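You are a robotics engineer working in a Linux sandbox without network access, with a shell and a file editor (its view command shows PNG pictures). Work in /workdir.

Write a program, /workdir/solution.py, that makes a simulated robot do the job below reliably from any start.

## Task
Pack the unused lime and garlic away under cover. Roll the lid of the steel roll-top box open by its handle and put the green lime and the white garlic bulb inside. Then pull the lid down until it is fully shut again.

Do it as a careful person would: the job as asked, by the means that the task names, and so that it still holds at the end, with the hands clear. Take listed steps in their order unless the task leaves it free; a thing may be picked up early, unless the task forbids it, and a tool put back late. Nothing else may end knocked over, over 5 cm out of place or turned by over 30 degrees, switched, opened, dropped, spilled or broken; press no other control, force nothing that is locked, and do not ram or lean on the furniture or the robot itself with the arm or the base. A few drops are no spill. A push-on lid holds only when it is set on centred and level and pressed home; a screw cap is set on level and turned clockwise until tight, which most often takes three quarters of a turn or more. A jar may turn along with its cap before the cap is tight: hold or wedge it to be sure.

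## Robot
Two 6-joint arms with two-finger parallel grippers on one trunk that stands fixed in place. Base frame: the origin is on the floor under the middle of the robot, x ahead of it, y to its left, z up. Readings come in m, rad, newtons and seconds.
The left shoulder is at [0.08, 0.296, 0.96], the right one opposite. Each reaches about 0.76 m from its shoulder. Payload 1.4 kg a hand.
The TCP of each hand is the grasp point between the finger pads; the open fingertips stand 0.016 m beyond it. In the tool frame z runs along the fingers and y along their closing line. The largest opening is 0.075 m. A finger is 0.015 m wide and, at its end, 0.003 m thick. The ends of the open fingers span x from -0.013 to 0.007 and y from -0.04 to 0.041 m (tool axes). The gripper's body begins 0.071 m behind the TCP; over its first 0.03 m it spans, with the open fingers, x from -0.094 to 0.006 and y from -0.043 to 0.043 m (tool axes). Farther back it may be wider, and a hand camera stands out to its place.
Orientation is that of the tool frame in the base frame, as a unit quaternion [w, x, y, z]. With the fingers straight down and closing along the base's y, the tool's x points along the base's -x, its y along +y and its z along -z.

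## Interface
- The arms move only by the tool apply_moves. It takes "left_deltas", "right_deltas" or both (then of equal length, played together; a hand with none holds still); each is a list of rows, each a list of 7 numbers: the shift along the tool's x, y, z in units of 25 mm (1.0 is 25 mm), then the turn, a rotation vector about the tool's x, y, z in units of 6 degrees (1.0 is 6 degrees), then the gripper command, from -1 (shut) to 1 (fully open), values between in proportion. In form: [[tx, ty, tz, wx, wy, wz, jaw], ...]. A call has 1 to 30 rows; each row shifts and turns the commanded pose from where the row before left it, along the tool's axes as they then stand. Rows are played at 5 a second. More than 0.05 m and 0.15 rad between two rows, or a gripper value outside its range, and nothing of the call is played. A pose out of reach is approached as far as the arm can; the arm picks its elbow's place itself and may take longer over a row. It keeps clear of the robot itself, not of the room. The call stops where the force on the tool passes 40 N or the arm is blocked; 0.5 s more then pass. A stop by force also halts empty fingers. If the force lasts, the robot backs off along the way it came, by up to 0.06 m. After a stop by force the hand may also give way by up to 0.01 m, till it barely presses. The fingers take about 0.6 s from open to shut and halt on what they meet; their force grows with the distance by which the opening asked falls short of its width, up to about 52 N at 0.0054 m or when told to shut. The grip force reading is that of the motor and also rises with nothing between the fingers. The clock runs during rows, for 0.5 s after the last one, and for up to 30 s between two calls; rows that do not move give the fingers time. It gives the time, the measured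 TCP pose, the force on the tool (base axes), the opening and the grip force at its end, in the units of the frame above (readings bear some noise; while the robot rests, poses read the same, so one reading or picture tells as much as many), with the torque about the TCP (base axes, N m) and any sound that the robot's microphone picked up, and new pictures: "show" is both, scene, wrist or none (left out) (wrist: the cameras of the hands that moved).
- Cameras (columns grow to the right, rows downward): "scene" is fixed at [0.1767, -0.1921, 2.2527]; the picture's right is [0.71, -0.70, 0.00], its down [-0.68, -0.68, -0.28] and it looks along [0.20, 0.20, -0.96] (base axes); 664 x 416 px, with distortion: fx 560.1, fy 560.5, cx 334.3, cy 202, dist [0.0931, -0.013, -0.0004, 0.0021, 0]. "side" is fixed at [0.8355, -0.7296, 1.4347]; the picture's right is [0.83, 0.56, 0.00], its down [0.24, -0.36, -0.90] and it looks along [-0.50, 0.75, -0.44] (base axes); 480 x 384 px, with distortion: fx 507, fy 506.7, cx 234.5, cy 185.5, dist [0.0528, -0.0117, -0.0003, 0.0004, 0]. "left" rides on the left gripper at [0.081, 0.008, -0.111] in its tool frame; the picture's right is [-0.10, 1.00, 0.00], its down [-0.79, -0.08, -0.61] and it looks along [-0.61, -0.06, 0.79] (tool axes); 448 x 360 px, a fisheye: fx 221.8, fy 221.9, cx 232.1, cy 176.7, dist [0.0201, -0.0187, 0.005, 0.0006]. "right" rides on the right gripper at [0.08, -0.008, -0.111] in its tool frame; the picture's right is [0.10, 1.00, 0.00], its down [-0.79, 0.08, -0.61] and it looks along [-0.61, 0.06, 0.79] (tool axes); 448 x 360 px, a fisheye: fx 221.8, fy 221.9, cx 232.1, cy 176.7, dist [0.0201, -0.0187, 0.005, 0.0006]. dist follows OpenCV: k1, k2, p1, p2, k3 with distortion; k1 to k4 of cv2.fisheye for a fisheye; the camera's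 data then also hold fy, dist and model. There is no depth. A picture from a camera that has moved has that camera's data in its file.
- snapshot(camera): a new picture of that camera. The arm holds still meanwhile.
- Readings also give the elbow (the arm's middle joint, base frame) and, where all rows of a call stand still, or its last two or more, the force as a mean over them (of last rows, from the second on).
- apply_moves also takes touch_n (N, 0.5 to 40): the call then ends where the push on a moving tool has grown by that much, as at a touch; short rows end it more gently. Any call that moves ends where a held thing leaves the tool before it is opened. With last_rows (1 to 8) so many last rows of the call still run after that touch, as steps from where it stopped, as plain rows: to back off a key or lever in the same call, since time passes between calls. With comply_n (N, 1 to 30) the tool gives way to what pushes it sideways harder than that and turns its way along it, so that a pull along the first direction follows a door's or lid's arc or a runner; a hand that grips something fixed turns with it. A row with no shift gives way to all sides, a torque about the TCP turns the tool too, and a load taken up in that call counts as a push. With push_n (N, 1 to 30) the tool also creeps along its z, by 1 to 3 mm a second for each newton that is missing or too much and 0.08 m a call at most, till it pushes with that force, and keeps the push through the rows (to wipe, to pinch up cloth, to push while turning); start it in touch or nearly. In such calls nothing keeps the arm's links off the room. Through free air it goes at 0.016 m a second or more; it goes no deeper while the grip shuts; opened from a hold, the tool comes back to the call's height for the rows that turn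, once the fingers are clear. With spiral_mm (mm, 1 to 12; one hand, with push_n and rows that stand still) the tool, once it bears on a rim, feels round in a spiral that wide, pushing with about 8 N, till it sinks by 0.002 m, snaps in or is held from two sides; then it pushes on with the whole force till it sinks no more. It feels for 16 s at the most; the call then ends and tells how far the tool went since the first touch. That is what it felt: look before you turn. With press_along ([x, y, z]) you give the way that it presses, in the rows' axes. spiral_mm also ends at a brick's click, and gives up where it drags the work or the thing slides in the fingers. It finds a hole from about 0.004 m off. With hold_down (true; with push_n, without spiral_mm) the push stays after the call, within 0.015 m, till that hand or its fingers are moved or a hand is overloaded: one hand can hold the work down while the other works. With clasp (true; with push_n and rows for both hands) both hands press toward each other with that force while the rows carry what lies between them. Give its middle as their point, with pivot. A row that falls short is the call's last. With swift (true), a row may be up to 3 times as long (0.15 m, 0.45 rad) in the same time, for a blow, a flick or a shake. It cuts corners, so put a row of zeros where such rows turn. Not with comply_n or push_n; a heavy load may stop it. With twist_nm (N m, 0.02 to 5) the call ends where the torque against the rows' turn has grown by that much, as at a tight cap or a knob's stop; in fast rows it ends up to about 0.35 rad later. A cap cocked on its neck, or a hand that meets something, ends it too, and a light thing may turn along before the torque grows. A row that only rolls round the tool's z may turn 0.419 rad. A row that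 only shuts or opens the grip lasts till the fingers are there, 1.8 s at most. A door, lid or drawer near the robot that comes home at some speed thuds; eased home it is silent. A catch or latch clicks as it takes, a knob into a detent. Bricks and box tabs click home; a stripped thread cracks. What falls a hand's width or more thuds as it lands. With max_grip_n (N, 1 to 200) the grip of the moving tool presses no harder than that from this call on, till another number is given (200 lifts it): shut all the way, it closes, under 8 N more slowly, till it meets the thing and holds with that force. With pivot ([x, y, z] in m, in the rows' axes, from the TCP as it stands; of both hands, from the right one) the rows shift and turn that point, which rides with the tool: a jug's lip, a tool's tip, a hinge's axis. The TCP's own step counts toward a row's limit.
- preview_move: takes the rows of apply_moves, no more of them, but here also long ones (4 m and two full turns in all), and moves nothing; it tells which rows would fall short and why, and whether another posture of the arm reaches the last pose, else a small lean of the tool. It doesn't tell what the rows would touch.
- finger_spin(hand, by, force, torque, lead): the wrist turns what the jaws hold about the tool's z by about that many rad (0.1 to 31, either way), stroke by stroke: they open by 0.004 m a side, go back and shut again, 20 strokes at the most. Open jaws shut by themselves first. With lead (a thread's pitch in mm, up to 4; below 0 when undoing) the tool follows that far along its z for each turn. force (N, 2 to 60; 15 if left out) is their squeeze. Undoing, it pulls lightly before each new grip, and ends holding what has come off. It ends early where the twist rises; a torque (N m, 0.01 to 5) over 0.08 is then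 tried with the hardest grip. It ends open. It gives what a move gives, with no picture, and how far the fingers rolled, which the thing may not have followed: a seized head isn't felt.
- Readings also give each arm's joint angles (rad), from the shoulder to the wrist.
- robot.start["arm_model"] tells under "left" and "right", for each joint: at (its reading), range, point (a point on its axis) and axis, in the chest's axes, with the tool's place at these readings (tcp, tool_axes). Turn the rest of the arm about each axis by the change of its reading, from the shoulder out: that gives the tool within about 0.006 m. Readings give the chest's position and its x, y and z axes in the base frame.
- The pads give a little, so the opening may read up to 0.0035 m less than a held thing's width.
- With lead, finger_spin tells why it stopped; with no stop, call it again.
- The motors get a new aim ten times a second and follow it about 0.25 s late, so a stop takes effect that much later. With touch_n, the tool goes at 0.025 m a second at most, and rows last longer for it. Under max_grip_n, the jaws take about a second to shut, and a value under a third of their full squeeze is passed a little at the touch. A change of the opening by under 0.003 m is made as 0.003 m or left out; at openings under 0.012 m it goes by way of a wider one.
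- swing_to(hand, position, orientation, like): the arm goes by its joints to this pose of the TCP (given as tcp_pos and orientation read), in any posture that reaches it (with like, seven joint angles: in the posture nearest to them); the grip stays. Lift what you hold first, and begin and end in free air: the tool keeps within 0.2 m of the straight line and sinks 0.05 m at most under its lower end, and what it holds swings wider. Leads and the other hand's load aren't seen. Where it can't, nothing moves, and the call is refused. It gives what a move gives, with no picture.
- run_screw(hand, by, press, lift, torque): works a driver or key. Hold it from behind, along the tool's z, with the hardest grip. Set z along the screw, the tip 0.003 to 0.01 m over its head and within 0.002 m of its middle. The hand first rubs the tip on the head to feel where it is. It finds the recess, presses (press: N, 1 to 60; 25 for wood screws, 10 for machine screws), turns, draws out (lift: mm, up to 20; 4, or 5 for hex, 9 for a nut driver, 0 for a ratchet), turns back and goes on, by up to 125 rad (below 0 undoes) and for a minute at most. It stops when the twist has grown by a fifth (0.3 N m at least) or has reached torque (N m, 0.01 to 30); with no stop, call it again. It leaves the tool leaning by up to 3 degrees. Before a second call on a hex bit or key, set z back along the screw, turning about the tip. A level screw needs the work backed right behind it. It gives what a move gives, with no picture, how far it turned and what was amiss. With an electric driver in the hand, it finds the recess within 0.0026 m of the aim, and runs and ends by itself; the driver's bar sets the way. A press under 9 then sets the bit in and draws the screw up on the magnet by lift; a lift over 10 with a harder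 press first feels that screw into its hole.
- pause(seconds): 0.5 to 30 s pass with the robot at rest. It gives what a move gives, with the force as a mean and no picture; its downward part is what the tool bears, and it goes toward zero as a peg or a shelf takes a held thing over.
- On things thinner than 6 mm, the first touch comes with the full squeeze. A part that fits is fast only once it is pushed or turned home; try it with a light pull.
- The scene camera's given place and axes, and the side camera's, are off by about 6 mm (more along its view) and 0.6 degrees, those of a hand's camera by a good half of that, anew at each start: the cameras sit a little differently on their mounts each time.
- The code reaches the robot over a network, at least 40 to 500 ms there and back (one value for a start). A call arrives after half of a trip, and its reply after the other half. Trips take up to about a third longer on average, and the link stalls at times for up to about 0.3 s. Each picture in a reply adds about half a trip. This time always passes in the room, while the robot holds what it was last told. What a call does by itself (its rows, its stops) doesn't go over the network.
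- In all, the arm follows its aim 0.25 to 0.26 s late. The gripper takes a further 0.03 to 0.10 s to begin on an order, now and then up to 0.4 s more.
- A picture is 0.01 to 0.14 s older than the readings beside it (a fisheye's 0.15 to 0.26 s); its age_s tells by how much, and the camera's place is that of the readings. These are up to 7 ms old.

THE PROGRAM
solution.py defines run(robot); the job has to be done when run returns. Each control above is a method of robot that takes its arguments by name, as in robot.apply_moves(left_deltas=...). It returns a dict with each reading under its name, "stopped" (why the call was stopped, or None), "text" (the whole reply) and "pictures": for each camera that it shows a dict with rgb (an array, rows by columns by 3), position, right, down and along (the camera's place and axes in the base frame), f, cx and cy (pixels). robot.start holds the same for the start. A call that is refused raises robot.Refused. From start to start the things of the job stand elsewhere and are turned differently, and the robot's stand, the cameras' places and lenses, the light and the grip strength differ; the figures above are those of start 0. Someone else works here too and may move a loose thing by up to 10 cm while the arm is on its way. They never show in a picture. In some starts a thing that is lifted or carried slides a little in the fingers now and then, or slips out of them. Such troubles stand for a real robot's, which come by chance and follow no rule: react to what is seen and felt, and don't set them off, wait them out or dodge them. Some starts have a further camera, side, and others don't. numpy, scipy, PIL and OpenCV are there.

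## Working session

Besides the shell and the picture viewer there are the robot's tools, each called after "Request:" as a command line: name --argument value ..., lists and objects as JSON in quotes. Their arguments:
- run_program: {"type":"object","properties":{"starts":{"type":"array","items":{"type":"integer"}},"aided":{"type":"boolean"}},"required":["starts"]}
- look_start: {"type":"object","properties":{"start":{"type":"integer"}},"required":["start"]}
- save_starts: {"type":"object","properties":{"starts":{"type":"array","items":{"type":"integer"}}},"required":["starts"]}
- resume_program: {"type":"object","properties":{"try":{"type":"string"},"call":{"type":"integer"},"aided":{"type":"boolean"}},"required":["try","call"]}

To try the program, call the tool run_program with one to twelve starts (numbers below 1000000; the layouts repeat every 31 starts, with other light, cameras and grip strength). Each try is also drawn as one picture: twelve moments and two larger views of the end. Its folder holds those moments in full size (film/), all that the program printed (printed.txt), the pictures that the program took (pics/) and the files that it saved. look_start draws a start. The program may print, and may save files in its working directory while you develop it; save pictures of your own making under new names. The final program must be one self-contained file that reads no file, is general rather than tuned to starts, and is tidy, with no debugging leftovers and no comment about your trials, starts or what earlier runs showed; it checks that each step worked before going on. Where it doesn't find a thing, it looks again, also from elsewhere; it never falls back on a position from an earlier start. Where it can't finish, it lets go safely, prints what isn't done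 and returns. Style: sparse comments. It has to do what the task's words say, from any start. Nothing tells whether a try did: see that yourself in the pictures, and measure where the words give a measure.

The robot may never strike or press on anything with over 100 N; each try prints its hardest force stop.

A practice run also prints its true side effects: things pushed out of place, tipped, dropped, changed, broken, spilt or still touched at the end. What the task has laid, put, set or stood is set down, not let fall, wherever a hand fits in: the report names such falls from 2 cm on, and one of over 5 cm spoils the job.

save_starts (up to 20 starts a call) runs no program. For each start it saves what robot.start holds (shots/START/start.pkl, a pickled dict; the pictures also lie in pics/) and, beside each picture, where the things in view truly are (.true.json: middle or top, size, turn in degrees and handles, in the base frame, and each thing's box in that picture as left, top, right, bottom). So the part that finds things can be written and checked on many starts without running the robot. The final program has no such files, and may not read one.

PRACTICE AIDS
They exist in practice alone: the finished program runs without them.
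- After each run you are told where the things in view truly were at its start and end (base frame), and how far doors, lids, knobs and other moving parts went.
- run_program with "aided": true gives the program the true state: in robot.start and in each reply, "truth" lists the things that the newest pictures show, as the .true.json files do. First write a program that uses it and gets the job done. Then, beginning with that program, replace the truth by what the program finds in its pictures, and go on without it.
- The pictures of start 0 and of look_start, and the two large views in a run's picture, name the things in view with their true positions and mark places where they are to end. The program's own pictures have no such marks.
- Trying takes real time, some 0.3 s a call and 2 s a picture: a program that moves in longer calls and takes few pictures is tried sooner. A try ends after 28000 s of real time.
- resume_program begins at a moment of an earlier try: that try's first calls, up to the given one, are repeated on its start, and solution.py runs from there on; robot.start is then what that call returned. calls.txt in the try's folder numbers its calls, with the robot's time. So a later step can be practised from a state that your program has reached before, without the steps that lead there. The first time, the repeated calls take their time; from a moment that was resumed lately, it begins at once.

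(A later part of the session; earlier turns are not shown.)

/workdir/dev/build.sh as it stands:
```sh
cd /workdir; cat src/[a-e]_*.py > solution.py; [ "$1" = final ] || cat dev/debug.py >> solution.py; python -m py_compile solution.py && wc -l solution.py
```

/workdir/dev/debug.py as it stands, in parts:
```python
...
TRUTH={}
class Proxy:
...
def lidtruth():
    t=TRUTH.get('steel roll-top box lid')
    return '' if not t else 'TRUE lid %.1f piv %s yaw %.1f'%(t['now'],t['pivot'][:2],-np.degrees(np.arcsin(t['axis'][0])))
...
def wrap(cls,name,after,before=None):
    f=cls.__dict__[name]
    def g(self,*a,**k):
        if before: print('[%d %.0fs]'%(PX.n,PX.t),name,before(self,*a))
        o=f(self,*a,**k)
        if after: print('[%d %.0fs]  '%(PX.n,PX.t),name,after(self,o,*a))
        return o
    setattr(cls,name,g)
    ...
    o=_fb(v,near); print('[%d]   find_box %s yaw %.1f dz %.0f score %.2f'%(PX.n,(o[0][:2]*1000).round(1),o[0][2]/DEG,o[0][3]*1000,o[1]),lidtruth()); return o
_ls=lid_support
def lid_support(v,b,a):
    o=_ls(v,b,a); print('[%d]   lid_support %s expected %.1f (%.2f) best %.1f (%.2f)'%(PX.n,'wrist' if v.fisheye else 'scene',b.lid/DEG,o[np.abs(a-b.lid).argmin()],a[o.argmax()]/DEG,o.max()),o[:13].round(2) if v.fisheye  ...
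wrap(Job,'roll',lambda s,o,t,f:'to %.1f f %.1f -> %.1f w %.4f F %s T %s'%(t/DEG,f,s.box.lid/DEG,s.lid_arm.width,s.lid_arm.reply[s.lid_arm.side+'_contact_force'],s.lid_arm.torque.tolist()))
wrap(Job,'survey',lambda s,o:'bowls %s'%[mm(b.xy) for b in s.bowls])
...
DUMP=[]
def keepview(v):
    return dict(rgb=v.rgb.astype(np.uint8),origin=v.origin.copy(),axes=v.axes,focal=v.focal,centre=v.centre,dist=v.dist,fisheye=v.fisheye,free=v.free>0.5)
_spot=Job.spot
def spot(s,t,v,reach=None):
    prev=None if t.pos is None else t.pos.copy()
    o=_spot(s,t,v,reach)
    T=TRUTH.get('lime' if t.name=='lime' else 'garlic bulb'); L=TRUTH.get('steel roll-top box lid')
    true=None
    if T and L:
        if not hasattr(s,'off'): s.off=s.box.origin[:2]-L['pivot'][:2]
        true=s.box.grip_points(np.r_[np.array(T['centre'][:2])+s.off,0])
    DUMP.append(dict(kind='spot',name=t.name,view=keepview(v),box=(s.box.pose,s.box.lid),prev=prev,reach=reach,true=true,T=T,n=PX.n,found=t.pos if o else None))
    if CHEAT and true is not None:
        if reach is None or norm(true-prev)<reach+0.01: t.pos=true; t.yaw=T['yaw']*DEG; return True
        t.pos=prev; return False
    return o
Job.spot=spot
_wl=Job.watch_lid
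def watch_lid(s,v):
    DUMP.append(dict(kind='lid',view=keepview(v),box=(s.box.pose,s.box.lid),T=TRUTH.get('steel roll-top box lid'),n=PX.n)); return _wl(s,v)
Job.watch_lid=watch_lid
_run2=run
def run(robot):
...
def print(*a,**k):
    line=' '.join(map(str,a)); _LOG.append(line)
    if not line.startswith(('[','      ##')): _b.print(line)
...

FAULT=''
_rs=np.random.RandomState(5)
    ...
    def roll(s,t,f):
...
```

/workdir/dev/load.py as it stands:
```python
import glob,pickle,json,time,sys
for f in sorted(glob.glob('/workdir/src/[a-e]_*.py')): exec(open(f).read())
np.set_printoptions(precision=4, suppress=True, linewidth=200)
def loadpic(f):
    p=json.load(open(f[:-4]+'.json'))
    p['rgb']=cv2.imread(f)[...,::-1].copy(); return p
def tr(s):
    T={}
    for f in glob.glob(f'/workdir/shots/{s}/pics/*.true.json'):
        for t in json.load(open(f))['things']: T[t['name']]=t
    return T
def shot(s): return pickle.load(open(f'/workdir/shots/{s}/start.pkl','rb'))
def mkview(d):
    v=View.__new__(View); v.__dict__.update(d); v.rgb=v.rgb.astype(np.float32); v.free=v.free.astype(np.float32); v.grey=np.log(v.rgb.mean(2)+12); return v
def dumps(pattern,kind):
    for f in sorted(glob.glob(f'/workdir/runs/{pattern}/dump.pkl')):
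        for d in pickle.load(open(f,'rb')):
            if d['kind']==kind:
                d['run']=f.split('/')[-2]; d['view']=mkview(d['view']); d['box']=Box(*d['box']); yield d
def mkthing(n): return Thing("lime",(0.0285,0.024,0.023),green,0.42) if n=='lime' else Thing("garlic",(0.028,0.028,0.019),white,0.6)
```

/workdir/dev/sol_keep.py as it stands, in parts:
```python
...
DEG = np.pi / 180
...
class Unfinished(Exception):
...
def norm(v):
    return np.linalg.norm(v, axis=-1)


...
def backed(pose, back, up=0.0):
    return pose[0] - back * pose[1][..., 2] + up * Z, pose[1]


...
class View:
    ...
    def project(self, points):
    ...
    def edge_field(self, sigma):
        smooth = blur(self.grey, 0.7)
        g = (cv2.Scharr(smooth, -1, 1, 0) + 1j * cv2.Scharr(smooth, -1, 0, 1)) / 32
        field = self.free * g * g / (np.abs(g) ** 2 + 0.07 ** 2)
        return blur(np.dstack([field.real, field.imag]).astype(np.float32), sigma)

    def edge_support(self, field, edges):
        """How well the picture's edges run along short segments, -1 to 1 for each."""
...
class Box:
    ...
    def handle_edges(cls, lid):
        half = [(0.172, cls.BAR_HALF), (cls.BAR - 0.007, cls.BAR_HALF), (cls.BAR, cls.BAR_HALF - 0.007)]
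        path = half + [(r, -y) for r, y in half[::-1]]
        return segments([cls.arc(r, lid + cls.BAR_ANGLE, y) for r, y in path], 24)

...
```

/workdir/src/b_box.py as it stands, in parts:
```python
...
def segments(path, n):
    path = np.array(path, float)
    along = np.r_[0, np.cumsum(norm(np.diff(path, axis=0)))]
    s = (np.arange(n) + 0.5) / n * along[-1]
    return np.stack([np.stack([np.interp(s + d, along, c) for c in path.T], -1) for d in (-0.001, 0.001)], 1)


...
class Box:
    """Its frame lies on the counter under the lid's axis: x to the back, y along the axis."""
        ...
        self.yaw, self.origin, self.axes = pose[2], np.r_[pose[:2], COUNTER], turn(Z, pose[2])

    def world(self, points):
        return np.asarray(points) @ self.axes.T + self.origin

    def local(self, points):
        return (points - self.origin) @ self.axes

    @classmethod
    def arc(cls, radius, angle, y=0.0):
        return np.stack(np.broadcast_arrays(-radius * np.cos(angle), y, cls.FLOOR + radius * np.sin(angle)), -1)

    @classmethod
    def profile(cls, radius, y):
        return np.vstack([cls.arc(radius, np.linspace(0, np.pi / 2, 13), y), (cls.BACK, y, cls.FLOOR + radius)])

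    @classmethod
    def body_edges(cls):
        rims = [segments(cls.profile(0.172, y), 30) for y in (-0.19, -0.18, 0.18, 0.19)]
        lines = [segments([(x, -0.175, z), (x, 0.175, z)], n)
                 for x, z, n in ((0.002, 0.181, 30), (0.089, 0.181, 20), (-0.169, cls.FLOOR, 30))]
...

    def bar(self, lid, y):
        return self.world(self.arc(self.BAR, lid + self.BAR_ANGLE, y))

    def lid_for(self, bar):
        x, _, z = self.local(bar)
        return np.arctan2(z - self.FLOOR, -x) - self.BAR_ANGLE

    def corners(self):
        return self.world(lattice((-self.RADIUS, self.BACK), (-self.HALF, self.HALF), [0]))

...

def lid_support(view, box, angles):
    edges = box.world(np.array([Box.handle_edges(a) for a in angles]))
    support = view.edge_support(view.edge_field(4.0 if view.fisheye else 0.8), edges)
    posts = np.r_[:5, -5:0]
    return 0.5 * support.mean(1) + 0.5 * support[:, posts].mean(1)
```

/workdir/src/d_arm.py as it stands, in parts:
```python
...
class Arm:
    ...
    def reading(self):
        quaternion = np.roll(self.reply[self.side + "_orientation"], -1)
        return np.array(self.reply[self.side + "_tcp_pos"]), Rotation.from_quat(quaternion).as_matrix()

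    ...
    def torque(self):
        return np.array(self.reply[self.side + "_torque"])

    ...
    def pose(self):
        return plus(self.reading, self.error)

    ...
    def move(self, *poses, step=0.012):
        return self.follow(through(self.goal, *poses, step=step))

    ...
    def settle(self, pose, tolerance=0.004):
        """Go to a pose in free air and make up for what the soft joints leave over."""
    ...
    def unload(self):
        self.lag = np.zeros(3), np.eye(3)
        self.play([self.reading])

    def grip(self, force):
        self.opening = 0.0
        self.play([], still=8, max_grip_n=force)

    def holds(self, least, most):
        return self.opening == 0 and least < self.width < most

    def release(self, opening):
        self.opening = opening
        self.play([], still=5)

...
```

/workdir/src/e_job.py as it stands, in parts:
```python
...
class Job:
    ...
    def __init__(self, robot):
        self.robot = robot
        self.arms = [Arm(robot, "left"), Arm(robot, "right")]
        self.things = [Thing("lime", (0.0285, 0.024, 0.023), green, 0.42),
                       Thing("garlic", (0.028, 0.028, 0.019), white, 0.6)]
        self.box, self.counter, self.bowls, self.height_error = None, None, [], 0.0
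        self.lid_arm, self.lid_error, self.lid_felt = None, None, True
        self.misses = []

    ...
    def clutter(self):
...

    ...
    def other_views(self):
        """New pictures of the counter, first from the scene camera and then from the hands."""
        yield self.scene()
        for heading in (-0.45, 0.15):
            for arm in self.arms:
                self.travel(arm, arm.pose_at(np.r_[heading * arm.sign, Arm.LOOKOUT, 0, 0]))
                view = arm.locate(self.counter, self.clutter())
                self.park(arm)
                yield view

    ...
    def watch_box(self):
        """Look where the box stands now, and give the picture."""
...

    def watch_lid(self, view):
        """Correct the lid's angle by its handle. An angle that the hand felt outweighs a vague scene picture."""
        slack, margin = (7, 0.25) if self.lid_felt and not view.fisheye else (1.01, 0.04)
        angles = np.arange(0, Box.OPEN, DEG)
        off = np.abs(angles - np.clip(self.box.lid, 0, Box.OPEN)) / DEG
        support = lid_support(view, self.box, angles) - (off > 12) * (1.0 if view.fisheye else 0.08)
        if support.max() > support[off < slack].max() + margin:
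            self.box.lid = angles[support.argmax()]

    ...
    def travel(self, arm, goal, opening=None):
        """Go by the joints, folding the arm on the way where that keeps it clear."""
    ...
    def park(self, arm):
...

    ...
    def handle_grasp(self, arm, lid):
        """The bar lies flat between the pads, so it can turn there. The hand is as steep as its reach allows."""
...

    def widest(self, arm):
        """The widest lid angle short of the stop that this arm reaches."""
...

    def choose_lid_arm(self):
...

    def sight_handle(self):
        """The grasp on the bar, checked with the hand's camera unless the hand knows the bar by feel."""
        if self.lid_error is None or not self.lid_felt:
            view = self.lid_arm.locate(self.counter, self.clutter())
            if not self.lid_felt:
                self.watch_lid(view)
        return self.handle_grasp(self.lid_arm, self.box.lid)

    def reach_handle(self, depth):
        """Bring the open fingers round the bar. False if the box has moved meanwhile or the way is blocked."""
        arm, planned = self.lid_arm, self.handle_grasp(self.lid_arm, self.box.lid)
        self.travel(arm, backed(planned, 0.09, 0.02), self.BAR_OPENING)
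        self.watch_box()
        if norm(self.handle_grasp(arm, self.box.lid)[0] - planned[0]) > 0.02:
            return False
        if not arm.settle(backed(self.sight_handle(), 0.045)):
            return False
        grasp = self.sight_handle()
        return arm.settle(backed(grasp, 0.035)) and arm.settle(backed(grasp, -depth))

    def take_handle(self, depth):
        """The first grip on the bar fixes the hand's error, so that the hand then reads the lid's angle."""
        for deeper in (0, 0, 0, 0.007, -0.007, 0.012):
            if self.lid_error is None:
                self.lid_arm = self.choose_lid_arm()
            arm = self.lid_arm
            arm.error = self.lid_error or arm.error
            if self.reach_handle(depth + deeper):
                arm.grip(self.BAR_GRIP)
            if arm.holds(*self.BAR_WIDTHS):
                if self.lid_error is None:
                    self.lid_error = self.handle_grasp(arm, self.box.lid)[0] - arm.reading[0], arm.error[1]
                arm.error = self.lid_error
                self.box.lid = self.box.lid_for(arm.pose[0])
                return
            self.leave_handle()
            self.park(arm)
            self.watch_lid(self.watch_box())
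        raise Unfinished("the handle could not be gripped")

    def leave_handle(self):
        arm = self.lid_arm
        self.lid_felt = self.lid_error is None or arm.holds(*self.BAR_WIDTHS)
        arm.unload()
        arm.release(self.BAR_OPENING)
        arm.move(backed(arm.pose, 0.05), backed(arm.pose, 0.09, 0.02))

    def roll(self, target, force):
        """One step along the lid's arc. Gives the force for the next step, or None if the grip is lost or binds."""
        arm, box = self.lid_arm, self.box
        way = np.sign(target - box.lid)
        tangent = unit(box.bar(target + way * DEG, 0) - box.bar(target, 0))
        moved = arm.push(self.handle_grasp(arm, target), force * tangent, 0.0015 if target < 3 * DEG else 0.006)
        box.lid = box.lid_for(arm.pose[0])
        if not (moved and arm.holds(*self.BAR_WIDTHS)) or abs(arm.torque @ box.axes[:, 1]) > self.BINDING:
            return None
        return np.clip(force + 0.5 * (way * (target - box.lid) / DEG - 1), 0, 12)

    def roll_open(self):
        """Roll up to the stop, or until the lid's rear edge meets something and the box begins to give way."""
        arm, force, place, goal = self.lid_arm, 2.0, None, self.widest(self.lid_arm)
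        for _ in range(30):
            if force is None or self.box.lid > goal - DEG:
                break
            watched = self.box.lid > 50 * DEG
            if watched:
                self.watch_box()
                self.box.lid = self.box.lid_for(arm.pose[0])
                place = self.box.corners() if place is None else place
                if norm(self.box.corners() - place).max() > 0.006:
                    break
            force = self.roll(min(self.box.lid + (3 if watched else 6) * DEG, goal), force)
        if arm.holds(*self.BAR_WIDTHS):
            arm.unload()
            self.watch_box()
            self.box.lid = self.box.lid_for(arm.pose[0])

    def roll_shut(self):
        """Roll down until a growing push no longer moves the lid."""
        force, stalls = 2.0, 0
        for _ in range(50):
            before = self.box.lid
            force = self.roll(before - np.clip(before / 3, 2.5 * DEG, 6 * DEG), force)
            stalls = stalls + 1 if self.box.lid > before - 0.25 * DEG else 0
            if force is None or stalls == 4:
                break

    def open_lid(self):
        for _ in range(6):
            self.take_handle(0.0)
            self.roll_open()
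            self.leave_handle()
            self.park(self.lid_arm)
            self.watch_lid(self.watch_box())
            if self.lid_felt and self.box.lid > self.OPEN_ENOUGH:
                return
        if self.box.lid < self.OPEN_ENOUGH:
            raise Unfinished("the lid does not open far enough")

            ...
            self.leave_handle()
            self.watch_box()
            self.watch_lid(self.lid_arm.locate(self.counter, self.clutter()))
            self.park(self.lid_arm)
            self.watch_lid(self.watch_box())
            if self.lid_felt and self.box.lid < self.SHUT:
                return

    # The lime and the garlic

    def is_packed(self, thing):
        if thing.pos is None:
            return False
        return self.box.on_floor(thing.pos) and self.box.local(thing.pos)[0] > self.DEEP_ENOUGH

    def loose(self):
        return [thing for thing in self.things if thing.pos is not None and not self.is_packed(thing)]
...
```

```bash
cd /workdir; python - <<'EOF'
p='src/e_job.py'; s=open(p).read()
def rep(a,b):
    global s
    assert s.count(a)==1,(s.count(a),a)
    s=s.replace(a,b)
def between(a,b,new):
    global s
    i=s.index(a); j=s.index(b,i); s=s[:i]+new+s[j:]
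rep("        self.lid_arm, self.lid_error, self.lid_felt = None, None, True\n","        self.lid_arm = self.shut_error = None\n")
between("    def watch_lid(self, view):","    def spot(",'''    def see_lid(self, scene, close_up):
        """The lid's angle: both pictures tell it roughly, the close one finely."""
        angles = np.arange(0, Box.OPEN, DEG)
        coarse, fine = (lid_support(view, self.box, angles) for view in (scene, close_up))
        rough = angles[np.argmax(coarse + fine + 0.12 * np.exp(-((angles - self.box.lid) / (15 * DEG)) ** 2))]
        return angles[np.where(np.abs(angles - rough) < 3.5 * DEG, fine + 0.1 * coarse, -2).argmax()]

    def locate(self, arm):
        return arm.locate(self.counter, self.clutter())

''')
between("    def sight_handle(self):","    def roll(self",'''    def reach_handle(self, depth):
        """Bring the open fingers round the bar. False if the box has moved meanwhile or the way is blocked."""
        arm, planned = self.lid_arm, self.handle_grasp(self.lid_arm, self.box.lid)
        self.travel(arm, backed(planned, 0.09, 0.02), self.BAR_OPENING)
        self.locate(arm)
        self.watch_box()
        grasp = self.handle_grasp(arm, self.box.lid)
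        if norm(grasp[0] - planned[0]) > 0.02 or not arm.settle(backed(grasp, 0.045)):
            return False
        self.locate(arm)
        return arm.settle(backed(grasp, 0.035)) and arm.settle(backed(grasp, -depth))

    def take_handle(self):
        for depth in (0, 0, 0, 0.007, -0.007, 0.012):
            if self.shut_error is None:
                self.lid_arm = self.choose_lid_arm()
            arm = self.lid_arm
            if self.reach_handle(depth):
                arm.grip(self.BAR_GRIP)
            if arm.holds(*self.BAR_WIDTHS):
                if self.shut_error is None and self.box.lid == 0:
                    self.shut_error = self.handle_grasp(arm, 0)[0] - arm.reading[0], arm.error[1]
                return
            self.leave_handle()
        raise Unfinished("the handle could not be gripped")

    def leave_handle(self):
        """Let go, park and look at the lid. True if it has stayed where the hand last felt it."""
        arm, held = self.lid_arm, self.lid_arm.holds(*self.BAR_WIDTHS)
        arm.unload()
        arm.release(self.BAR_OPENING)
        arm.move(backed(arm.pose, 0.05), backed(arm.pose, 0.09, 0.02))
        close_up = self.locate(arm)
        self.park(arm)
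        seen = self.see_lid(self.watch_box(), close_up)
        stayed = held and abs(seen - max(self.box.lid, 0)) < 2.5 * DEG
        if not stayed:
            self.box.lid = seen if seen > 2.5 * DEG else 0.0
        return stayed

    def feel_lid(self, relocate=False):
        """Read the lid's angle off the hand. Near the shut lid, its error is known from the first grip."""
        arm = self.lid_arm
        if self.shut_error is not None and self.box.lid < 15 * DEG:
            arm.error = self.shut_error
        elif relocate:
            self.locate(arm)
        self.box.lid = self.box.lid_for(arm.pose[0])

''')
rep('''        box.lid = box.lid_for(arm.pose[0])
        if not (moved''','''        self.feel_lid()
        if not (moved''')
between("    def roll_open(self):","    # The lime and the garlic",'''    def roll_open(self):
        """Roll up to the stop, or until the lid's rear edge meets something and the box begins to give way."""
        force, place, goal = 2.0, None, self.widest(self.lid_arm)
        for step in range(30):
            watched = self.box.lid > 50 * DEG
            if watched:
                self.watch_box()
                place = self.box.corners() if place is None else place
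            self.feel_lid(relocate=step % 2 == 1)
            if self.box.lid > goal - DEG or watched and norm(self.box.corners() - place).max() > 0.006:
                break
            force = self.roll(min(self.box.lid + (3 if watched else 6) * DEG, goal), force)
            if force is None:
                break

    def roll_shut(self):
        """Roll down until a growing push no longer moves the lid."""
        force, stalls = 2.0, 0
        for step in range(50):
            self.feel_lid(relocate=step % 2 == 1)
            before = self.box.lid
            force = self.roll(before - np.clip(before / 3, 2.5 * DEG, 6 * DEG), force)
            stalls = stalls + 1 if self.box.lid > before - 0.25 * DEG else 0
            if force is None or stalls == 4:
                break

    def open_lid(self):
        for _ in range(6):
            self.take_handle()
            self.roll_open()
            if self.leave_handle() and self.box.lid > self.OPEN_ENOUGH:
                break
        if self.box.lid < self.OPEN_ENOUGH:
            raise Unfinished("the lid does not open far enough")

    def shut_lid(self):
        for _ in range(6):
            self.take_handle()
            self.roll_shut()
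            if self.leave_handle() and self.box.lid < self.SHUT:
                break

''')
s=s.replace("view = arm.locate(self.counter, self.clutter())","view = self.locate(arm)")
open(p,'w').write(s)

p='src/b_box.py'; s=open(p).read()
between("def lid_support(","    return 0.5 * support.mean",'@@')
i=s.index('@@'); s=s[:i]+'''def lid_support(view, box, angles):
    """How well the handle, its posts and the lid's lower edge match the picture at each angle."""
    field = view.edge_field(2.5 if view.fisheye else 0.8)
    handle, lip = (view.edge_support(field, box.world([edges(a) for a in angles]))
                   for edges in (Box.handle_edges, Box.lip_edges))
    return 0.5 * handle.mean(1) + 0.5 * handle[:, np.r_[:5, -5:0]].mean(1) + 0.7 * lip.mean(1)

'''
rep('''    def bar(self, lid, y):''','''    @classmethod
    def lip_edges(cls, lid):
        return segments([cls.arc(0.171, lid, y) for y in (-0.17, 0.17)], 24)

    def bar(self, lid, y):''')
open(p,'w').write(s)

p='dev/debug.py'; s=open(p).read()
between("_ls=lid_support","wrap(Job,'roll'","")
between("_wl=Job.watch_lid","_run2=run",'''_wl=Job.see_lid
def see_lid(s,a,b):
    o=_wl(s,a,b)
    for v in (b,a): DUMP.append(dict(kind='lid',view=keepview(v),box=(s.box.pose,s.box.lid),T=TRUTH.get('steel roll-top box lid'),n=PX.n))
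    print('[%d]   see_lid expected %.1f seen %.1f'%(PX.n,s.box.lid/DEG,o/DEG),lidtruth()); return o
Job.see_lid=see_lid
''')
rep("s.lid_arm.torque.tolist()))","s.lid_arm.torque.tolist())+' '+lidtruth()[:14])")
open(p,'w').write(s)
EOF
cat > dev/t18.py <<'EOF'
exec(open('dev/load.py').read())
class J: see_lid=Job.see_lid
prev=None; E=[]
for d in dumps('01*','lid'):
    if prev and prev['run']==d['run'] and prev['view'].fisheye and not d['view'].fisheye and d['n']-prev['n']<4:
        true=d['T']['now'] if d['T'] else 0.0
        j=J(); j.box=d['box']; j.box.lid=(true+(5 if true else 0))*DEG
        E.append((round(true),round(j.see_lid(d['view'],prev['view'])/DEG-true,1)))
    prev=d
print(sorted(E))
EOF
python dev/t18.py; grep -n "leave_handle" src/e_job.py; sed -n '/def roll(self/,/def roll_open/p' src/e_job.py
```

```text
[(0, np.float64(0.0)), (0, np.float64(0.0)), (0, np.float64(0.0)), (0, np.float64(0.0)), (0, np.float64(0.0)), (0, np.float64(0.0)), (0, np.float64(0.0)), (0, np.float64(0.0)), (0, np.float64(0.0)), (0, np.float64(0.0)), (0, np.float64(0.0)), (0, np.float64(0.0)), (0, np.float64(0.0)), (0, np.float64(0.0)), (0, np.float64(0.0)), (0, np.float64(0.0)), (0, np.float64(0.0)), (0, np.float64(0.0)), (0, np.float64(0.0)), (0, np.float64(0.0)), (0, np.float64(0.0)), (0, np.float64(0.0)), (0, np.float64(0.0)), (0, np.float64(0.0)), (0, np.float64(0.0)), (0, np.float64(0.0)), (0, np.float64(35.0)), (23, np.float64(-0.4)), (25, np.float64(-1.3)), (31, np.float64(-0.9)), (47, np.float64(-0.3)), (52, np.float64(-0.8)), (56, np.float64(-0.7)), (56, np.float64(0.9))]
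184:            self.leave_handle()
187:    def leave_handle(self):
251:            if self.leave_handle() and self.box.lid > self.OPEN_ENOUGH:
260:            if self.leave_handle() and self.box.lid < self.SHUT:
408:                    self.leave_handle()
    def roll(self, target, force):
        """One step along the lid's arc. Gives the force for the next step, or None if the grip is lost or binds."""
        arm, box = self.lid_arm, self.box
        way = np.sign(target - box.lid)
        tangent = unit(box.bar(target + way * DEG, 0) - box.bar(target, 0))
        moved = arm.push(self.handle_grasp(arm, target), force * tangent, 0.0015 if target < 3 * DEG else 0.006)
        self.feel_lid()
        if not (moved and arm.holds(*self.BAR_WIDTHS)) or abs(arm.torque @ box.axes[:, 1]) > self.BINDING:
            return None
        return np.clip(force + 0.5 * (way * (target - box.lid) / DEG - 1), 0, 12)

    def roll_open(self):
```

```bash
cd /workdir; python - <<'EOF'
p='src/e_job.py'; s=open(p).read()
a='''            if self.leave_handle() and self.box.lid > self.OPEN_ENOUGH:
                break
        if self.box.lid < self.OPEN_ENOUGH:
            raise Unfinished("the lid does not open far enough")
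'''
b='''            self.leave_handle()
            if self.box.lid > self.OPEN_ENOUGH:
                return
        raise Unfinished("the lid does not open far enough")
'''
assert a in s; open(p,'w').write(s.replace(a,b))
EOF
sh dev/build.sh; sed -i "s/^FAULT=''/FAULT='bar'/" solution.py
```

```text
1239 solution.py
```

Request:
run_program --starts '[54,102,44,103]' --aided true

```text
start 54: the program ran to its end; ended at 417 s after 217 calls; force stops 0; side effects: none; picture: runs/020_start54/film.png
truly, at the start (base frame, m): steel roll-top box lid middle [0.565, 0.045, 1.026], turned to -0.0 degrees (shut 0.0, open 78.0); lime middle [0.382, 0.189, 0.933], turned 162.0 degrees; garlic bulb middle [0.428, -0.048, 0.936], turned -81.0 degrees; prep bowl middle [0.475, -0.27, 0.944], turned 90.0 degrees; teaspoon middle [0.595, -0.25, 0.917], turned 94.0 degrees; chopping board leaf middle [0.468, -0.569, 0.919], turned to -0.0 degrees (shut 180.0, open 0.0); top utensil unit drawer middle [0.591, -0.448, 0.779], slid to 0.0 (shut 0.0, open 0.47); left pantry cupboard door middle [0.395, 0.373, 0.51], turned to 0.0 degrees (shut 0.0, open 108.0); kitchen roll middle [0.65, 0.47, 1.025], turned 90.0 degrees; second utensil unit drawer middle [0.591, -0.448, 0.635], slid to 0.0 (shut 0.0, open 0.47)
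truly, at the end (base frame, m): steel roll-top box lid middle [0.565, 0.045, 1.026], turned to -0.0 degrees (shut 0.0, open 78.0); lime middle [0.568, 0.12, 0.943], turned -176.0 degrees; garlic bulb middle [0.57, -0.027, 0.946], turned -112.0 degrees; chopping board leaf middle [0.468, -0.569, 0.919], turned to -0.0 degrees (shut 180.0, open 0.0); prep bowl middle [0.475, -0.27, 0.944], turned 90.0 degrees; kitchen roll middle [0.65, 0.47, 1.025], turned 90.0 degrees; folding chopping board middle [0.644, -0.567, 0.919], turned 90.0 degrees; teaspoon middle [0.595, -0.25, 0.917], turned 94.0 degrees; top utensil unit drawer middle [0.591, -0.448, 0.779], slid to 0.0 (shut 0.0, open 0.47)
truly, parts that move: steel roll-top box lid turns from 0 (shut) to 78 (open) degrees: -0 at the start, -0 to 59.3 on the way, -0 at the end; chopping board leaf turns from 180 (shut) to 0 (open) degrees: -0 at the start, -0 to -0 on the way, -0 at the end; top utensil unit drawer slides from 0 (shut) to 470 (open) mm: 0 at the start, 0 to 0 on the way, 0 at the end; left pantry cupboard door turns from 0 (shut) to 108 (open) degrees: 0 at the start, 0 to 0 on the way, 0 at the end; second utensil unit drawer slides from 0 (shut) to 470 (open) mm: 0 at the start, 0 to 0 on the way, 0 at the end; right pantry cupboard door turns from 0 (shut) to 108 (open) degrees: 0 at the start, 0 to 0 on the way, 0 at the end
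The lime and the garlic are in the box and its lid is shut.
END calls 217 time 416.9

start 102: the program ran to its end; ended at 500 s after 222 calls; force stops 0; side effects: none; picture: runs/020_start102/film.png
truly, at the start (base frame, m): steel roll-top box lid middle [0.565, -0.057, 1.026], turned to -0.0 degrees (shut 0.0, open 78.0); lime middle [0.494, 0.175, 0.933], turned 90.0 degrees; garlic bulb middle [0.387, -0.191, 0.936], turned 24.0 degrees; prep bowl middle [0.475, -0.37, 0.944], turned 90.0 degrees; teaspoon middle [0.595, -0.35, 0.917], turned 94.0 degrees; chopping board leaf middle [0.468, -0.669, 0.919], turned to -0.0 degrees (shut 180.0, open 0.0); top utensil unit drawer middle [0.591, -0.548, 0.779], slid to 0.0 (shut 0.0, open 0.47); left pantry cupboard door middle [0.395, 0.273, 0.51], turned to 0.0 degrees (shut 0.0, open 108.0); kitchen roll middle [0.65, 0.37, 1.025], turned 90.0 degrees; second utensil unit drawer middle [0.591, -0.548, 0.635], slid to 0.0 (shut 0.0, open 0.47)
truly, at the end (base frame, m): steel roll-top box lid middle [0.564, -0.057, 1.026], turned to -0.0 degrees (shut 0.0, open 78.0); lime middle [0.581, 0.012, 0.943], turned 163.0 degrees; bread bin top [0.64, -0.057, 0.92], turned -90.0 degrees; garlic bulb middle [0.581, -0.13, 0.946], turned 7.0 degrees; prep bowl middle [0.475, -0.37, 0.944], turned 90.0 degrees; chopping board leaf middle [0.468, -0.669, 0.919], turned to -0.0 degrees (shut 180.0, open 0.0); teaspoon middle [0.595, -0.35, 0.917], turned 94.0 degrees; kitchen roll middle [0.65, 0.37, 1.025], turned 90.0 degrees; top utensil unit drawer middle [0.591, -0.548, 0.779], slid to 0.0 (shut 0.0, open 0.47)
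truly, parts that move: steel roll-top box lid turns from 0 (shut) to 78 (open) degrees: -0 at the start, -0 to 62.8 on the way, -0 at the end; chopping board leaf turns from 180 (shut) to 0 (open) degrees: -0 at the start, -0 to -0 on the way, -0 at the end; top utensil unit drawer slides from 0 (shut) to 470 (open) mm: 0 at the start, 0 to 0 on the way, 0 at the end; left pantry cupboard door turns from 0 (shut) to 108 (open) degrees: 0 at the start, 0 to 0 on the way, 0 at the end; second utensil unit drawer slides from 0 (shut) to 470 (open) mm: 0 at the start, 0 to 0 on the way, 0 at the end; right pantry cupboard door turns from 0 (shut) to 108 (open) degrees: 0 at the start, 0 to 0 on the way, 0 at the end
The lime and the garlic are in the box and its lid is shut.
END calls 222 time 499.5

start 44: the program ran to its end; ended at 547 s after 253 calls; force stops 0; side effects: none; picture: runs/020_start44/film.png
truly, at the start (base frame, m): steel roll-top box lid middle [0.565, -0.043, 1.026], turned to -0.0 degrees (shut 0.0, open 78.0); lime middle [0.433, 0.118, 0.933], turned -33.0 degrees; garlic bulb middle [0.439, -0.165, 0.936], turned -126.0 degrees; prep bowl middle [0.475, -0.37, 0.944], turned 90.0 degrees; teaspoon middle [0.595, -0.35, 0.917], turned 94.0 degrees; left pantry cupboard door middle [0.395, 0.273, 0.51], turned to 0.0 degrees (shut 0.0, open 108.0); kitchen roll middle [0.65, 0.37, 1.025], turned 90.0 degrees; steel roll-top box middle [0.631, -0.043, 1.002], turned -90.0 degrees; right pantry cupboard door middle [0.395, -0.071, 0.51], turned to 0.0 degrees (shut 0.0, open 108.0); top utensil unit drawer middle [0.591, -0.548, 0.779], slid to 0.0 (shut 0.0, open 0.47)
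truly, at the end (base frame, m): steel roll-top box lid middle [0.569, -0.042, 1.026], turned to -0.0 degrees (shut 0.0, open 78.0); lime middle [0.584, 0.023, 0.943], turned -8.0 degrees; bread bin top [0.645, -0.043, 0.92], turned -91.0 degrees; garlic bulb middle [0.588, -0.111, 0.946], turned -143.0 degrees; prep bowl middle [0.475, -0.37, 0.944], turned 90.0 degrees; chopping board leaf middle [0.468, -0.669, 0.919], turned to -0.0 degrees (shut 180.0, open 0.0); teaspoon middle [0.595, -0.35, 0.917], turned 94.0 degrees; kitchen roll middle [0.65, 0.37, 1.025], turned 90.0 degrees; top utensil unit drawer middle [0.591, -0.548, 0.779], slid to 0.0 (shut 0.0, open 0.47); folding chopping board middle [0.644, -0.667, 0.919], turned 90.0 degrees
truly, parts that move: steel roll-top box lid turns from 0 (shut) to 78 (open) degrees: -0 at the start, -0 to 63.1 on the way, -0 at the end; left pantry cupboard door turns from 0 (shut) to 108 (open) degrees: 0 at the start, 0 to 0 on the way, 0 at the end; right pantry cupboard door turns from 0 (shut) to 108 (open) degrees: 0 at the start, 0 to 0 on the way, 0 at the end; top utensil unit drawer slides from 0 (shut) to 470 (open) mm: 0 at the start, 0 to 0 on the way, 0 at the end; chopping board leaf turns from 180 (shut) to 0 (open) degrees: -0 at the start, -0 to -0 on the way, -0 at the end
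The lime and the garlic are in the box and its lid is shut.
END calls 253 time 546.7

start 103: the program ran to its end; ended at 591 s after 324 calls; force stops 0; side effects: none; picture: runs/020_start103/film.png
truly, at the start (base frame, m): steel roll-top box lid middle [0.565, -0.059, 1.026], turned to -0.0 degrees (shut 0.0, open 78.0); lime middle [0.435, 0.16, 0.933], turned -33.0 degrees; garlic bulb middle [0.409, -0.211, 0.936], turned -64.0 degrees; prep bowl middle [0.475, -0.37, 0.944], turned 90.0 degrees; teaspoon middle [0.595, -0.35, 0.917], turned 94.0 degrees; chopping board leaf middle [0.468, -0.669, 0.919], turned to -0.0 degrees (shut 180.0, open 0.0); top utensil unit drawer middle [0.591, -0.548, 0.779], slid to 0.0 (shut 0.0, open 0.47); left pantry cupboard door middle [0.395, 0.273, 0.51], turned to 0.0 degrees (shut 0.0, open 108.0); kitchen roll middle [0.65, 0.37, 1.025], turned 90.0 degrees; second utensil unit drawer middle [0.591, -0.548, 0.635], slid to 0.0 (shut 0.0, open 0.47)
truly, at the end (base frame, m): steel roll-top box lid middle [0.566, -0.059, 1.026], turned to -0.0 degrees (shut 0.0, open 78.0); lime middle [0.584, 0.007, 0.943], turned -14.0 degrees; bread bin top [0.641, -0.059, 0.92], turned -90.0 degrees; garlic bulb middle [0.591, -0.128, 0.946], turned -78.0 degrees; prep bowl middle [0.475, -0.37, 0.944], turned 90.0 degrees; chopping board leaf middle [0.468, -0.669, 0.919], turned to -0.0 degrees (shut 180.0, open 0.0); teaspoon middle [0.595, -0.35, 0.917], turned 94.0 degrees; kitchen roll middle [0.65, 0.37, 1.025], turned 90.0 degrees; top utensil unit drawer middle [0.591, -0.548, 0.779], slid to 0.0 (shut 0.0, open 0.47)
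truly, parts that move: steel roll-top box lid turns from 0 (shut) to 78 (open) degrees: -0 at the start, -0 to 62.9 on the way, -0 at the end; chopping board leaf turns from 180 (shut) to 0 (open) degrees: -0 at the start, -0 to -0 on the way, -0 at the end; top utensil unit drawer slides from 0 (shut) to 470 (open) mm: 0 at the start, 0 to 0 on the way, 0 at the end; left pantry cupboard door turns from 0 (shut) to 108 (open) degrees: 0 at the start, 0 to 0 on the way, 0 at the end; second utensil unit drawer slides from 0 (shut) to 470 (open) mm: 0 at the start, 0 to 0 on the way, 0 at the end; right pantry cupboard door turns from 0 (shut) to 108 (open) degrees: 0 at the start, 0 to 0 on the way, 0 at the end
Stopped: the handle could not be gripped.
Not done: the lid is not shut.
END calls 324 time 590.4
```

```bash
cd /workdir; for s in 54 102 44 103; do echo == $s; grep -E "FAULT|see_lid|take_handle|grip w 0.0000.*force [1-9]\.|##" runs/020_start$s/log.txt | sed -E 's/piv.*//' | cut -c1-130; done | grep -v "^\[ FAULT" ; echo; tail -75 runs/020_start103/log.txt | cut -c1-150 | head -60
```

```text
== 54
[13 31s]   take_handle left lid 0.0 err [6, -29, -4] TRUE lid -0.0 
[28]   see_lid expected 27.7 seen 20.0 TRUE lid 21.1 
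[38 81s]   take_handle left lid 20.0 err [9, -29, -5] TRUE lid 19.5 
[57]   see_lid expected 52.0 seen 48.0 TRUE lid 48.6 
[68 135s]   take_handle left lid 48.0 err [4, -30, -1] TRUE lid 48.2 
[89]   see_lid expected 53.4 seen 59.0 TRUE lid 59.2 
[149 285s]   take_handle left lid 59.0 err [5, -30, 0] TRUE lid 59.2 
[162 305s]   grip w 0.0000 force 4.4 at [500, 43, 1069]
[168]   see_lid expected 22.2 seen 28.0 TRUE lid 28.2 
[180 341s]   take_handle left lid 28.0 err [5, -29, -3] TRUE lid 27.7 
      ## call 189 ['heard: thud']
[196]   see_lid expected 8.4 seen 0.0 TRUE lid -0.0 
[206 392s]   take_handle left lid 0.0 err [6, -29, -4] TRUE lid -0.0 
[217]   see_lid expected -1.2 seen 0.0 TRUE lid -0.0 
== 102
[14 36s]   take_handle right lid 0.0 err [22, -2, -11] TRUE lid 0.1 
[29]   see_lid expected 26.3 seen 19.0 TRUE lid 19.7 
[40 96s]   take_handle right lid 19.0 err [20, 2, -9] TRUE lid 19.7 
[60]   see_lid expected 49.1 seen 45.0 TRUE lid 44.7 
[72 163s]   take_handle right lid 45.0 err [25, 3, -13] TRUE lid 44.9 
[92]   see_lid expected 54.4 seen 61.0 TRUE lid 61.4 
[157 352s]   take_handle right lid 61.0 err [25, 5, -15] TRUE lid 62.8 
[176]   see_lid expected 27.8 seen 33.0 TRUE lid 33.9 
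[186 415s]   take_handle right lid 33.0 err [23, 1, -11] TRUE lid 32.4 
      ## call 195 ['heard: thud']
[202]   see_lid expected 10.3 seen 0.0 TRUE lid -0.0 
[211 472s]   take_handle right lid 0.0 err [22, -3, -10] TRUE lid -0.0 
[222]   see_lid expected -0.9 seen 0.0 TRUE lid -0.0 
== 44
[14 37s]   take_handle right lid 0.0 err [-5, -12, 6] TRUE lid -0.0 
[28]   see_lid expected 20.9 seen 13.0 TRUE lid 14.0 
[39 94s]   take_handle right lid 13.0 err [-4, -13, 5] TRUE lid 12.2 
[58]   see_lid expected 44.2 seen 38.0 TRUE lid 39.3 
[69 158s]   take_handle right lid 38.0 err [-6, -11, 5] TRUE lid 38.3 
[87]   see_lid expected 50.4 seen 55.0 TRUE lid 55.8 
[97 217s]   take_handle right lid 55.0 err [-7, -11, 2] TRUE lid 56.1 
[117]   see_lid expected 62.6 seen 62.0 TRUE lid 62.8 
[184 395s]   take_handle right lid 62.6 err [-7, -10, 1] TRUE lid 63.1 
[195]   see_lid expected 52.5 seen 59.0 TRUE lid 59.6 
[206 445s]   take_handle right lid 59.0 err [-6, -11, 1] TRUE lid 59.6 
[224]   see_lid expected 42.5 seen 35.0 TRUE lid 35.7 
[235 505s]   take_handle right lid 35.0 err [-3, -13, 5] TRUE lid 34.8 
      ## call 241 ['heard: thud']
[253]   see_lid expected -0.5 seen 0.0 TRUE lid -0.0 
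== 103
[15 31s]   take_handle right lid 0.0 err [-6, -15, -7] TRUE lid -0.0 
[28]   see_lid expected 16.2 seen 8.0 TRUE lid 9.5 
[37 75s]   take_handle right lid 8.0 err [-4, -15, -8] TRUE lid 5.9 
[49 94s]   grip w 0.0000 force 9.3 at [511, -78, 1084]
[55]   see_lid expected 38.2 seen 33.0 TRUE lid 33.8 
[65 125s]   take_handle right lid 33.0 err [-3, -13, -8] TRUE lid 32.8 
[83]   see_lid expected 48.4 seen 54.0 TRUE lid 54.0 
[94 173s]   take_handle right lid 54.0 err [-2, -10, -10] TRUE lid 53.7 
[119]   see_lid expected 57.1 seen 62.0 TRUE lid 61.8 
[181 323s]   take_handle right lid 62.0 err [-3, -10, -11] TRUE lid 61.9 
[198]   see_lid expected 43.2 seen 35.0 TRUE lid 35.5 
[207 370s]   take_handle right lid 35.0 err [-4, -12, -9] TRUE lid 35.1 
      ## call 216 ['heard: thud']
[222]   see_lid expected 14.3 seen 56.0 TRUE lid -0.0 
[239]   see_lid expected 56.0 seen 58.0 TRUE lid -0.0 
[255]   see_lid expected 58.0 seen 58.0 TRUE lid -0.0 
[272]   see_lid expected 58.0 seen 58.0 TRUE lid -0.0 
[291]   see_lid expected 58.0 seen 58.0 TRUE lid -0.0 
[300 545s]   grip w 0.0000 force 8.9 at [595, -76, 1116]
[306]   see_lid expected 58.0 seen 58.0 TRUE lid -0.0 
[324]   see_lid expected 58.0 seen 59.0 TRUE lid -0.0 

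[207 370s]   take_handle right lid 35.0 err [-4, -12, -9] TRUE lid 35.1 piv [0.676, -0.059] yaw -0.0
[208 372s]   roll to 29.7 f 2.0 -> 29.6 w 0.0075 F [3.8, 3.1, 3.0] T [0.01, -0.18, 0.01] TRUE lid 29.2 
[209 372s]   locate right True n [238, 209, 206] err [-4, -13, -8] rot [ 1.6  3.  -2.4]
[210 375s]   roll to 23.6 f 1.5 -> 22.1 w 0.0072 F [3.0, 3.9, 3.4] T [0.13, -0.09, 0.07] TRUE lid 21.8 
[211 376s]   roll to 16.1 f 0.2 -> 14.7 w 0.0072 F [3.7, 5.7, 1.7] T [-0.04, -0.01, 0.0] TRUE lid 14.3 
[212 378s]   roll to 9.1 f 0.0 -> 8.3 w 0.0069 F [1.7, 2.9, 0.1] T [0.0, -0.07, 0.0] TRUE lid 9.2 p
      ## call 216 ['heard: thud']
[216 385s]   grip w 0.0000 force 33.8 at [461, -77, 1002]
[ FAULT bar lost at 8.3, belief off by 6 TRUE lid -0.0 piv [0.676, -0.059] yaw -0.0
[220 391s]   locate right True n [256, 212, 209] err [-4, -16, -6] rot [ 1.3  3.  -2.9]
[222]   find_box [670.8 -61.5] yaw -0.5 dz 0 score 0.49 TRUE lid -0.0 piv [0.676, -0.059] yaw -0.0
[222]   see_lid expected 14.3 seen 56.0 TRUE lid -0.0 piv [0.676, -0.059] yaw -0.0
[224 404s]   locate right True n [329, 294, 280] err [-2, -12, -9] rot [ 2.   2.8 -1.8]
[225]   find_box [670.8 -61.5] yaw -0.5 dz 0 score 0.49 TRUE lid -0.0 piv [0.676, -0.059] yaw -0.0
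[228 410s]   settle True [556, -76, 1136] off [1, 0, 3] rot [ 0.3 -0.3  0. ] lag [-1, -2, 3]
[229 410s]   locate right True n [241, 234, 234] err [-2, -11, -9] rot [ 2.1  2.9 -1.5]
[231 412s]   settle True [565, -76, 1130] off [0, 1, -2] rot [-0.3  0.2  0.3] lag [-4, -1, 6]
[232 414s]   settle True [594, -76, 1111] off [0, -1, -3] rot [-0.7  0.4 -0.2] lag [-3, -2, 3]
[233 418s]   grip w 0.0000 force 10.2 at [595, -77, 1109]
[237 423s]   locate right True n [309, 271, 255] err [-2, -12, -9] rot [ 2.   2.5 -1.8]
[239]   find_box [670.5 -61.2] yaw -0.5 dz 0 score 0.49 TRUE lid -0.0 piv [0.676, -0.059] yaw -0.0
[239]   see_lid expected 56.0 seen 58.0 TRUE lid -0.0 piv [0.676, -0.059] yaw -0.0
[241 436s]   locate right True n [322, 280, 270] err [-2, -12, -9] rot [ 2.2  2.6 -1.7]
[242]   find_box [671.  -61.2] yaw -0.3 dz 0 score 0.49 TRUE lid -0.0 piv [0.676, -0.059] yaw -0.0
[245 442s]   settle True [563, -76, 1137] off [1, 1, -3] rot [-0.3  0.1  0.1] lag [-2, -2, -1]
[246 442s]   locate right True n [222, 219, 221] err [-2, -11, -10] rot [ 2.2  2.8 -1.4]
[247 443s]   settle True [571, -76, 1132] off [-1, -1, 3] rot [ 0.2 -0.3  0.3] lag [-3, -3, 2]
[248 445s]   settle True [601, -76, 1113] off [-1, 0, -1] rot [-0.3  0.2 -0.4] lag [-4, -3, 1]
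[249 449s]   grip w 0.0000 force 11.3 at [602, -75, 1114]
[253 454s]   locate right True n [297, 262, 241] err [-1, -12, -10] rot [ 2.1  2.7 -1.7]
[255]   find_box [670.5 -61.2] yaw -0.5 dz 0 score 0.49 TRUE lid -0.0 piv [0.676, -0.059] yaw -0.0
[255]   see_lid expected 58.0 seen 58.0 TRUE lid -0.0 piv [0.676, -0.059] yaw -0.0
[257 468s]   locate right True n [323, 278, 271] err [-2, -12, -9] rot [ 2.2  2.6 -1.7]
[258]   find_box [670.5 -61.2] yaw -0.5 dz 0 score 0.49 TRUE lid -0.0 piv [0.676, -0.059] yaw -0.0
[261 473s]   settle True [562, -75, 1137] off [2, 1, 2] rot [-0.1 -0.2  0.2] lag [-1, -3, 3]
[262 473s]   locate right True n [225, 228, 224] err [-2, -11, -10] rot [ 2.2  2.7 -1.5]
[264 475s]   settle True [571, -75, 1132] off [0, -1, 0] rot [ 0.1 -0.  -0.2] lag [-4, -3, 6]
[265 477s]   settle True [600, -76, 1113] off [0, -1, -3] rot [-0.1  0.3 -0.1] lag [-4, -3, 3]
[266 480s]   grip w 0.0000 force 10.7 at [602, -75, 1111]
[270 486s]   locate right True n [293, 259, 237] err [-2, -12, -10] rot [ 2.1  2.6 -1.6]
[272]   find_box [670.8 -61.5] yaw -0.5 dz 0 score 0.49 TRUE lid -0.0 piv [0.676, -0.059] yaw -0.0
[272]   see_lid expected 58.0 seen 58.0 TRUE lid -0.0 piv [0.676, -0.059] yaw -0.0
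[274 500s]   locate right True n [314, 278, 270] err [-2, -12, -9] rot [ 2.2  2.6 -1.6]
[275]   find_box [670.8 -61.5] yaw -0.4 dz 0 score 0.49 TRUE lid -0.0 piv [0.676, -0.059] yaw -0.0
[278 505s]   settle True [562, -76, 1137] off [1, 1, 1] rot [-0.1 -0.1  0. ] lag [-1, -3, 2]
[279 505s]   locate right True n [223, 223, 223] err [-2, -11, -9] rot [ 2.2  2.7 -1.5]
[282 509s]   settle True [571, -76, 1132] off [1, 1, -4] rot [-0.3  0.4 -0.1] lag [-1, -2, -2]
[284 512s]   settle True [606, -76, 1109] off [2, 1, 3] rot [ 0.1 -0.5 -0. ] lag [-2, -4, 5]
[285 515s]   grip w 0.0000 force 45.1 at [608, -75, 1112]
[289 521s]   locate right True n [281, 268, 247] err [1, -11, -9] rot [ 1.8  3.1 -1.5]
[291]   find_box [670.5 -61.2] yaw -0.5 dz 0 score 0.49 TRUE lid -0.0 piv [0.676, -0.059] yaw -0.0
[291]   see_lid expected 58.0 seen 58.0 TRUE lid -0.0 piv [0.676, -0.059] yaw -0.0
[293 534s]   locate right True n [316, 285, 274] err [-3, -12, -9] rot [ 2.2  2.5 -1.7]
[294]   find_box [670.8 -61.5] yaw -0.4 dz 0 score 0.49 TRUE lid -0.0 piv [0.676, -0.059] yaw -0.0
[296 538s]   settle True [562, -76, 1137] off [1, 1, -3] rot [-0.3  0.2  0.2] lag [-2, -2, 2]
[297 538s]   locate right True n [219, 213, 211] err [-2, -11, -9] rot [ 2.2  2.8 -1.4]
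[298 540s]   settle True [571, -76, 1132] off [-1, 0, 3] rot [ 0.2 -0.2 -0.1] lag [-3, -2, 5]
[299 541s]   settle True [594, -76, 1117] off [0, -1, -2] rot [-0.4  0.3  0. ] lag [-4, -3, 2]
[300 545s]   grip w 0.0000 force 8.9 at [595, -76, 1116]
[304 550s]   locate right True n [307, 272, 262] err [-2, -12, -9] rot [ 2.   2.7 -1.7]
```

```bash
cd /workdir; cat > dev/t14.py <<'EOF'
exec(open('dev/load.py').read())
ims=[]; A=np.arange(78)*DEG
for run,n,false in (('020_start103',222,56),('020_start103',255,58)):
    row=[]
    for d in (d for d in dumps(run,'lid') if d['n']==n):
        w=d['view']; box=d['box']; k=1.6 if w.fisheye else 3.5
        im=cv2.resize(w.rgb.astype(np.uint8)[...,::-1],None,fx=k,fy=k,interpolation=cv2.INTER_CUBIC)
        for a,c in ((d['T']['now'],(0,255,0)),(false,(0,0,255))):
            for e in box.world(np.vstack([Box.handle_edges(a*DEG),Box.lip_edges(a*DEG)])):
                u=(w.project(e).mean(0)+0.5)*k; cv2.circle(im,tuple(u.astype(int)),1,c,-1)
        if not w.fisheye:
            c=((w.project(box.world([-0.06,0,0.1]))+0.5)*k).astype(int); c[1]=max(c[1],288); im=im[c[1]-288:c[1]+288,c[0]-358:c[0]+358]
        row.append(im[:576,:716]); s=lid_support(w,box,A); print(n,w.fisheye,s[:6].round(2),s[54:61].round(2))
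    ims.append(np.hstack(row))
cv2.imwrite('/tmp/m.png',np.vstack(ims))
EOF
python dev/t14.py
```

```text
222 True [0.25 0.22 0.19 0.13 0.08 0.05] [-0.03  0.03  0.06  0.03 -0.03 -0.1  -0.15]
222 False [0.3  0.29 0.31 0.3  0.26 0.2 ] [ 0.32  0.58  0.63  0.41  0.19  0.04 -0.  ]
255 True [0.37 0.37 0.35 0.33 0.29 0.24] [0.05 0.04 0.06 0.1  0.13 0.1  0.03]
255 False [0.29 0.29 0.3  0.3  0.27 0.21] [ 0.29  0.56  0.64  0.43  0.22  0.05 -0.  ]
```

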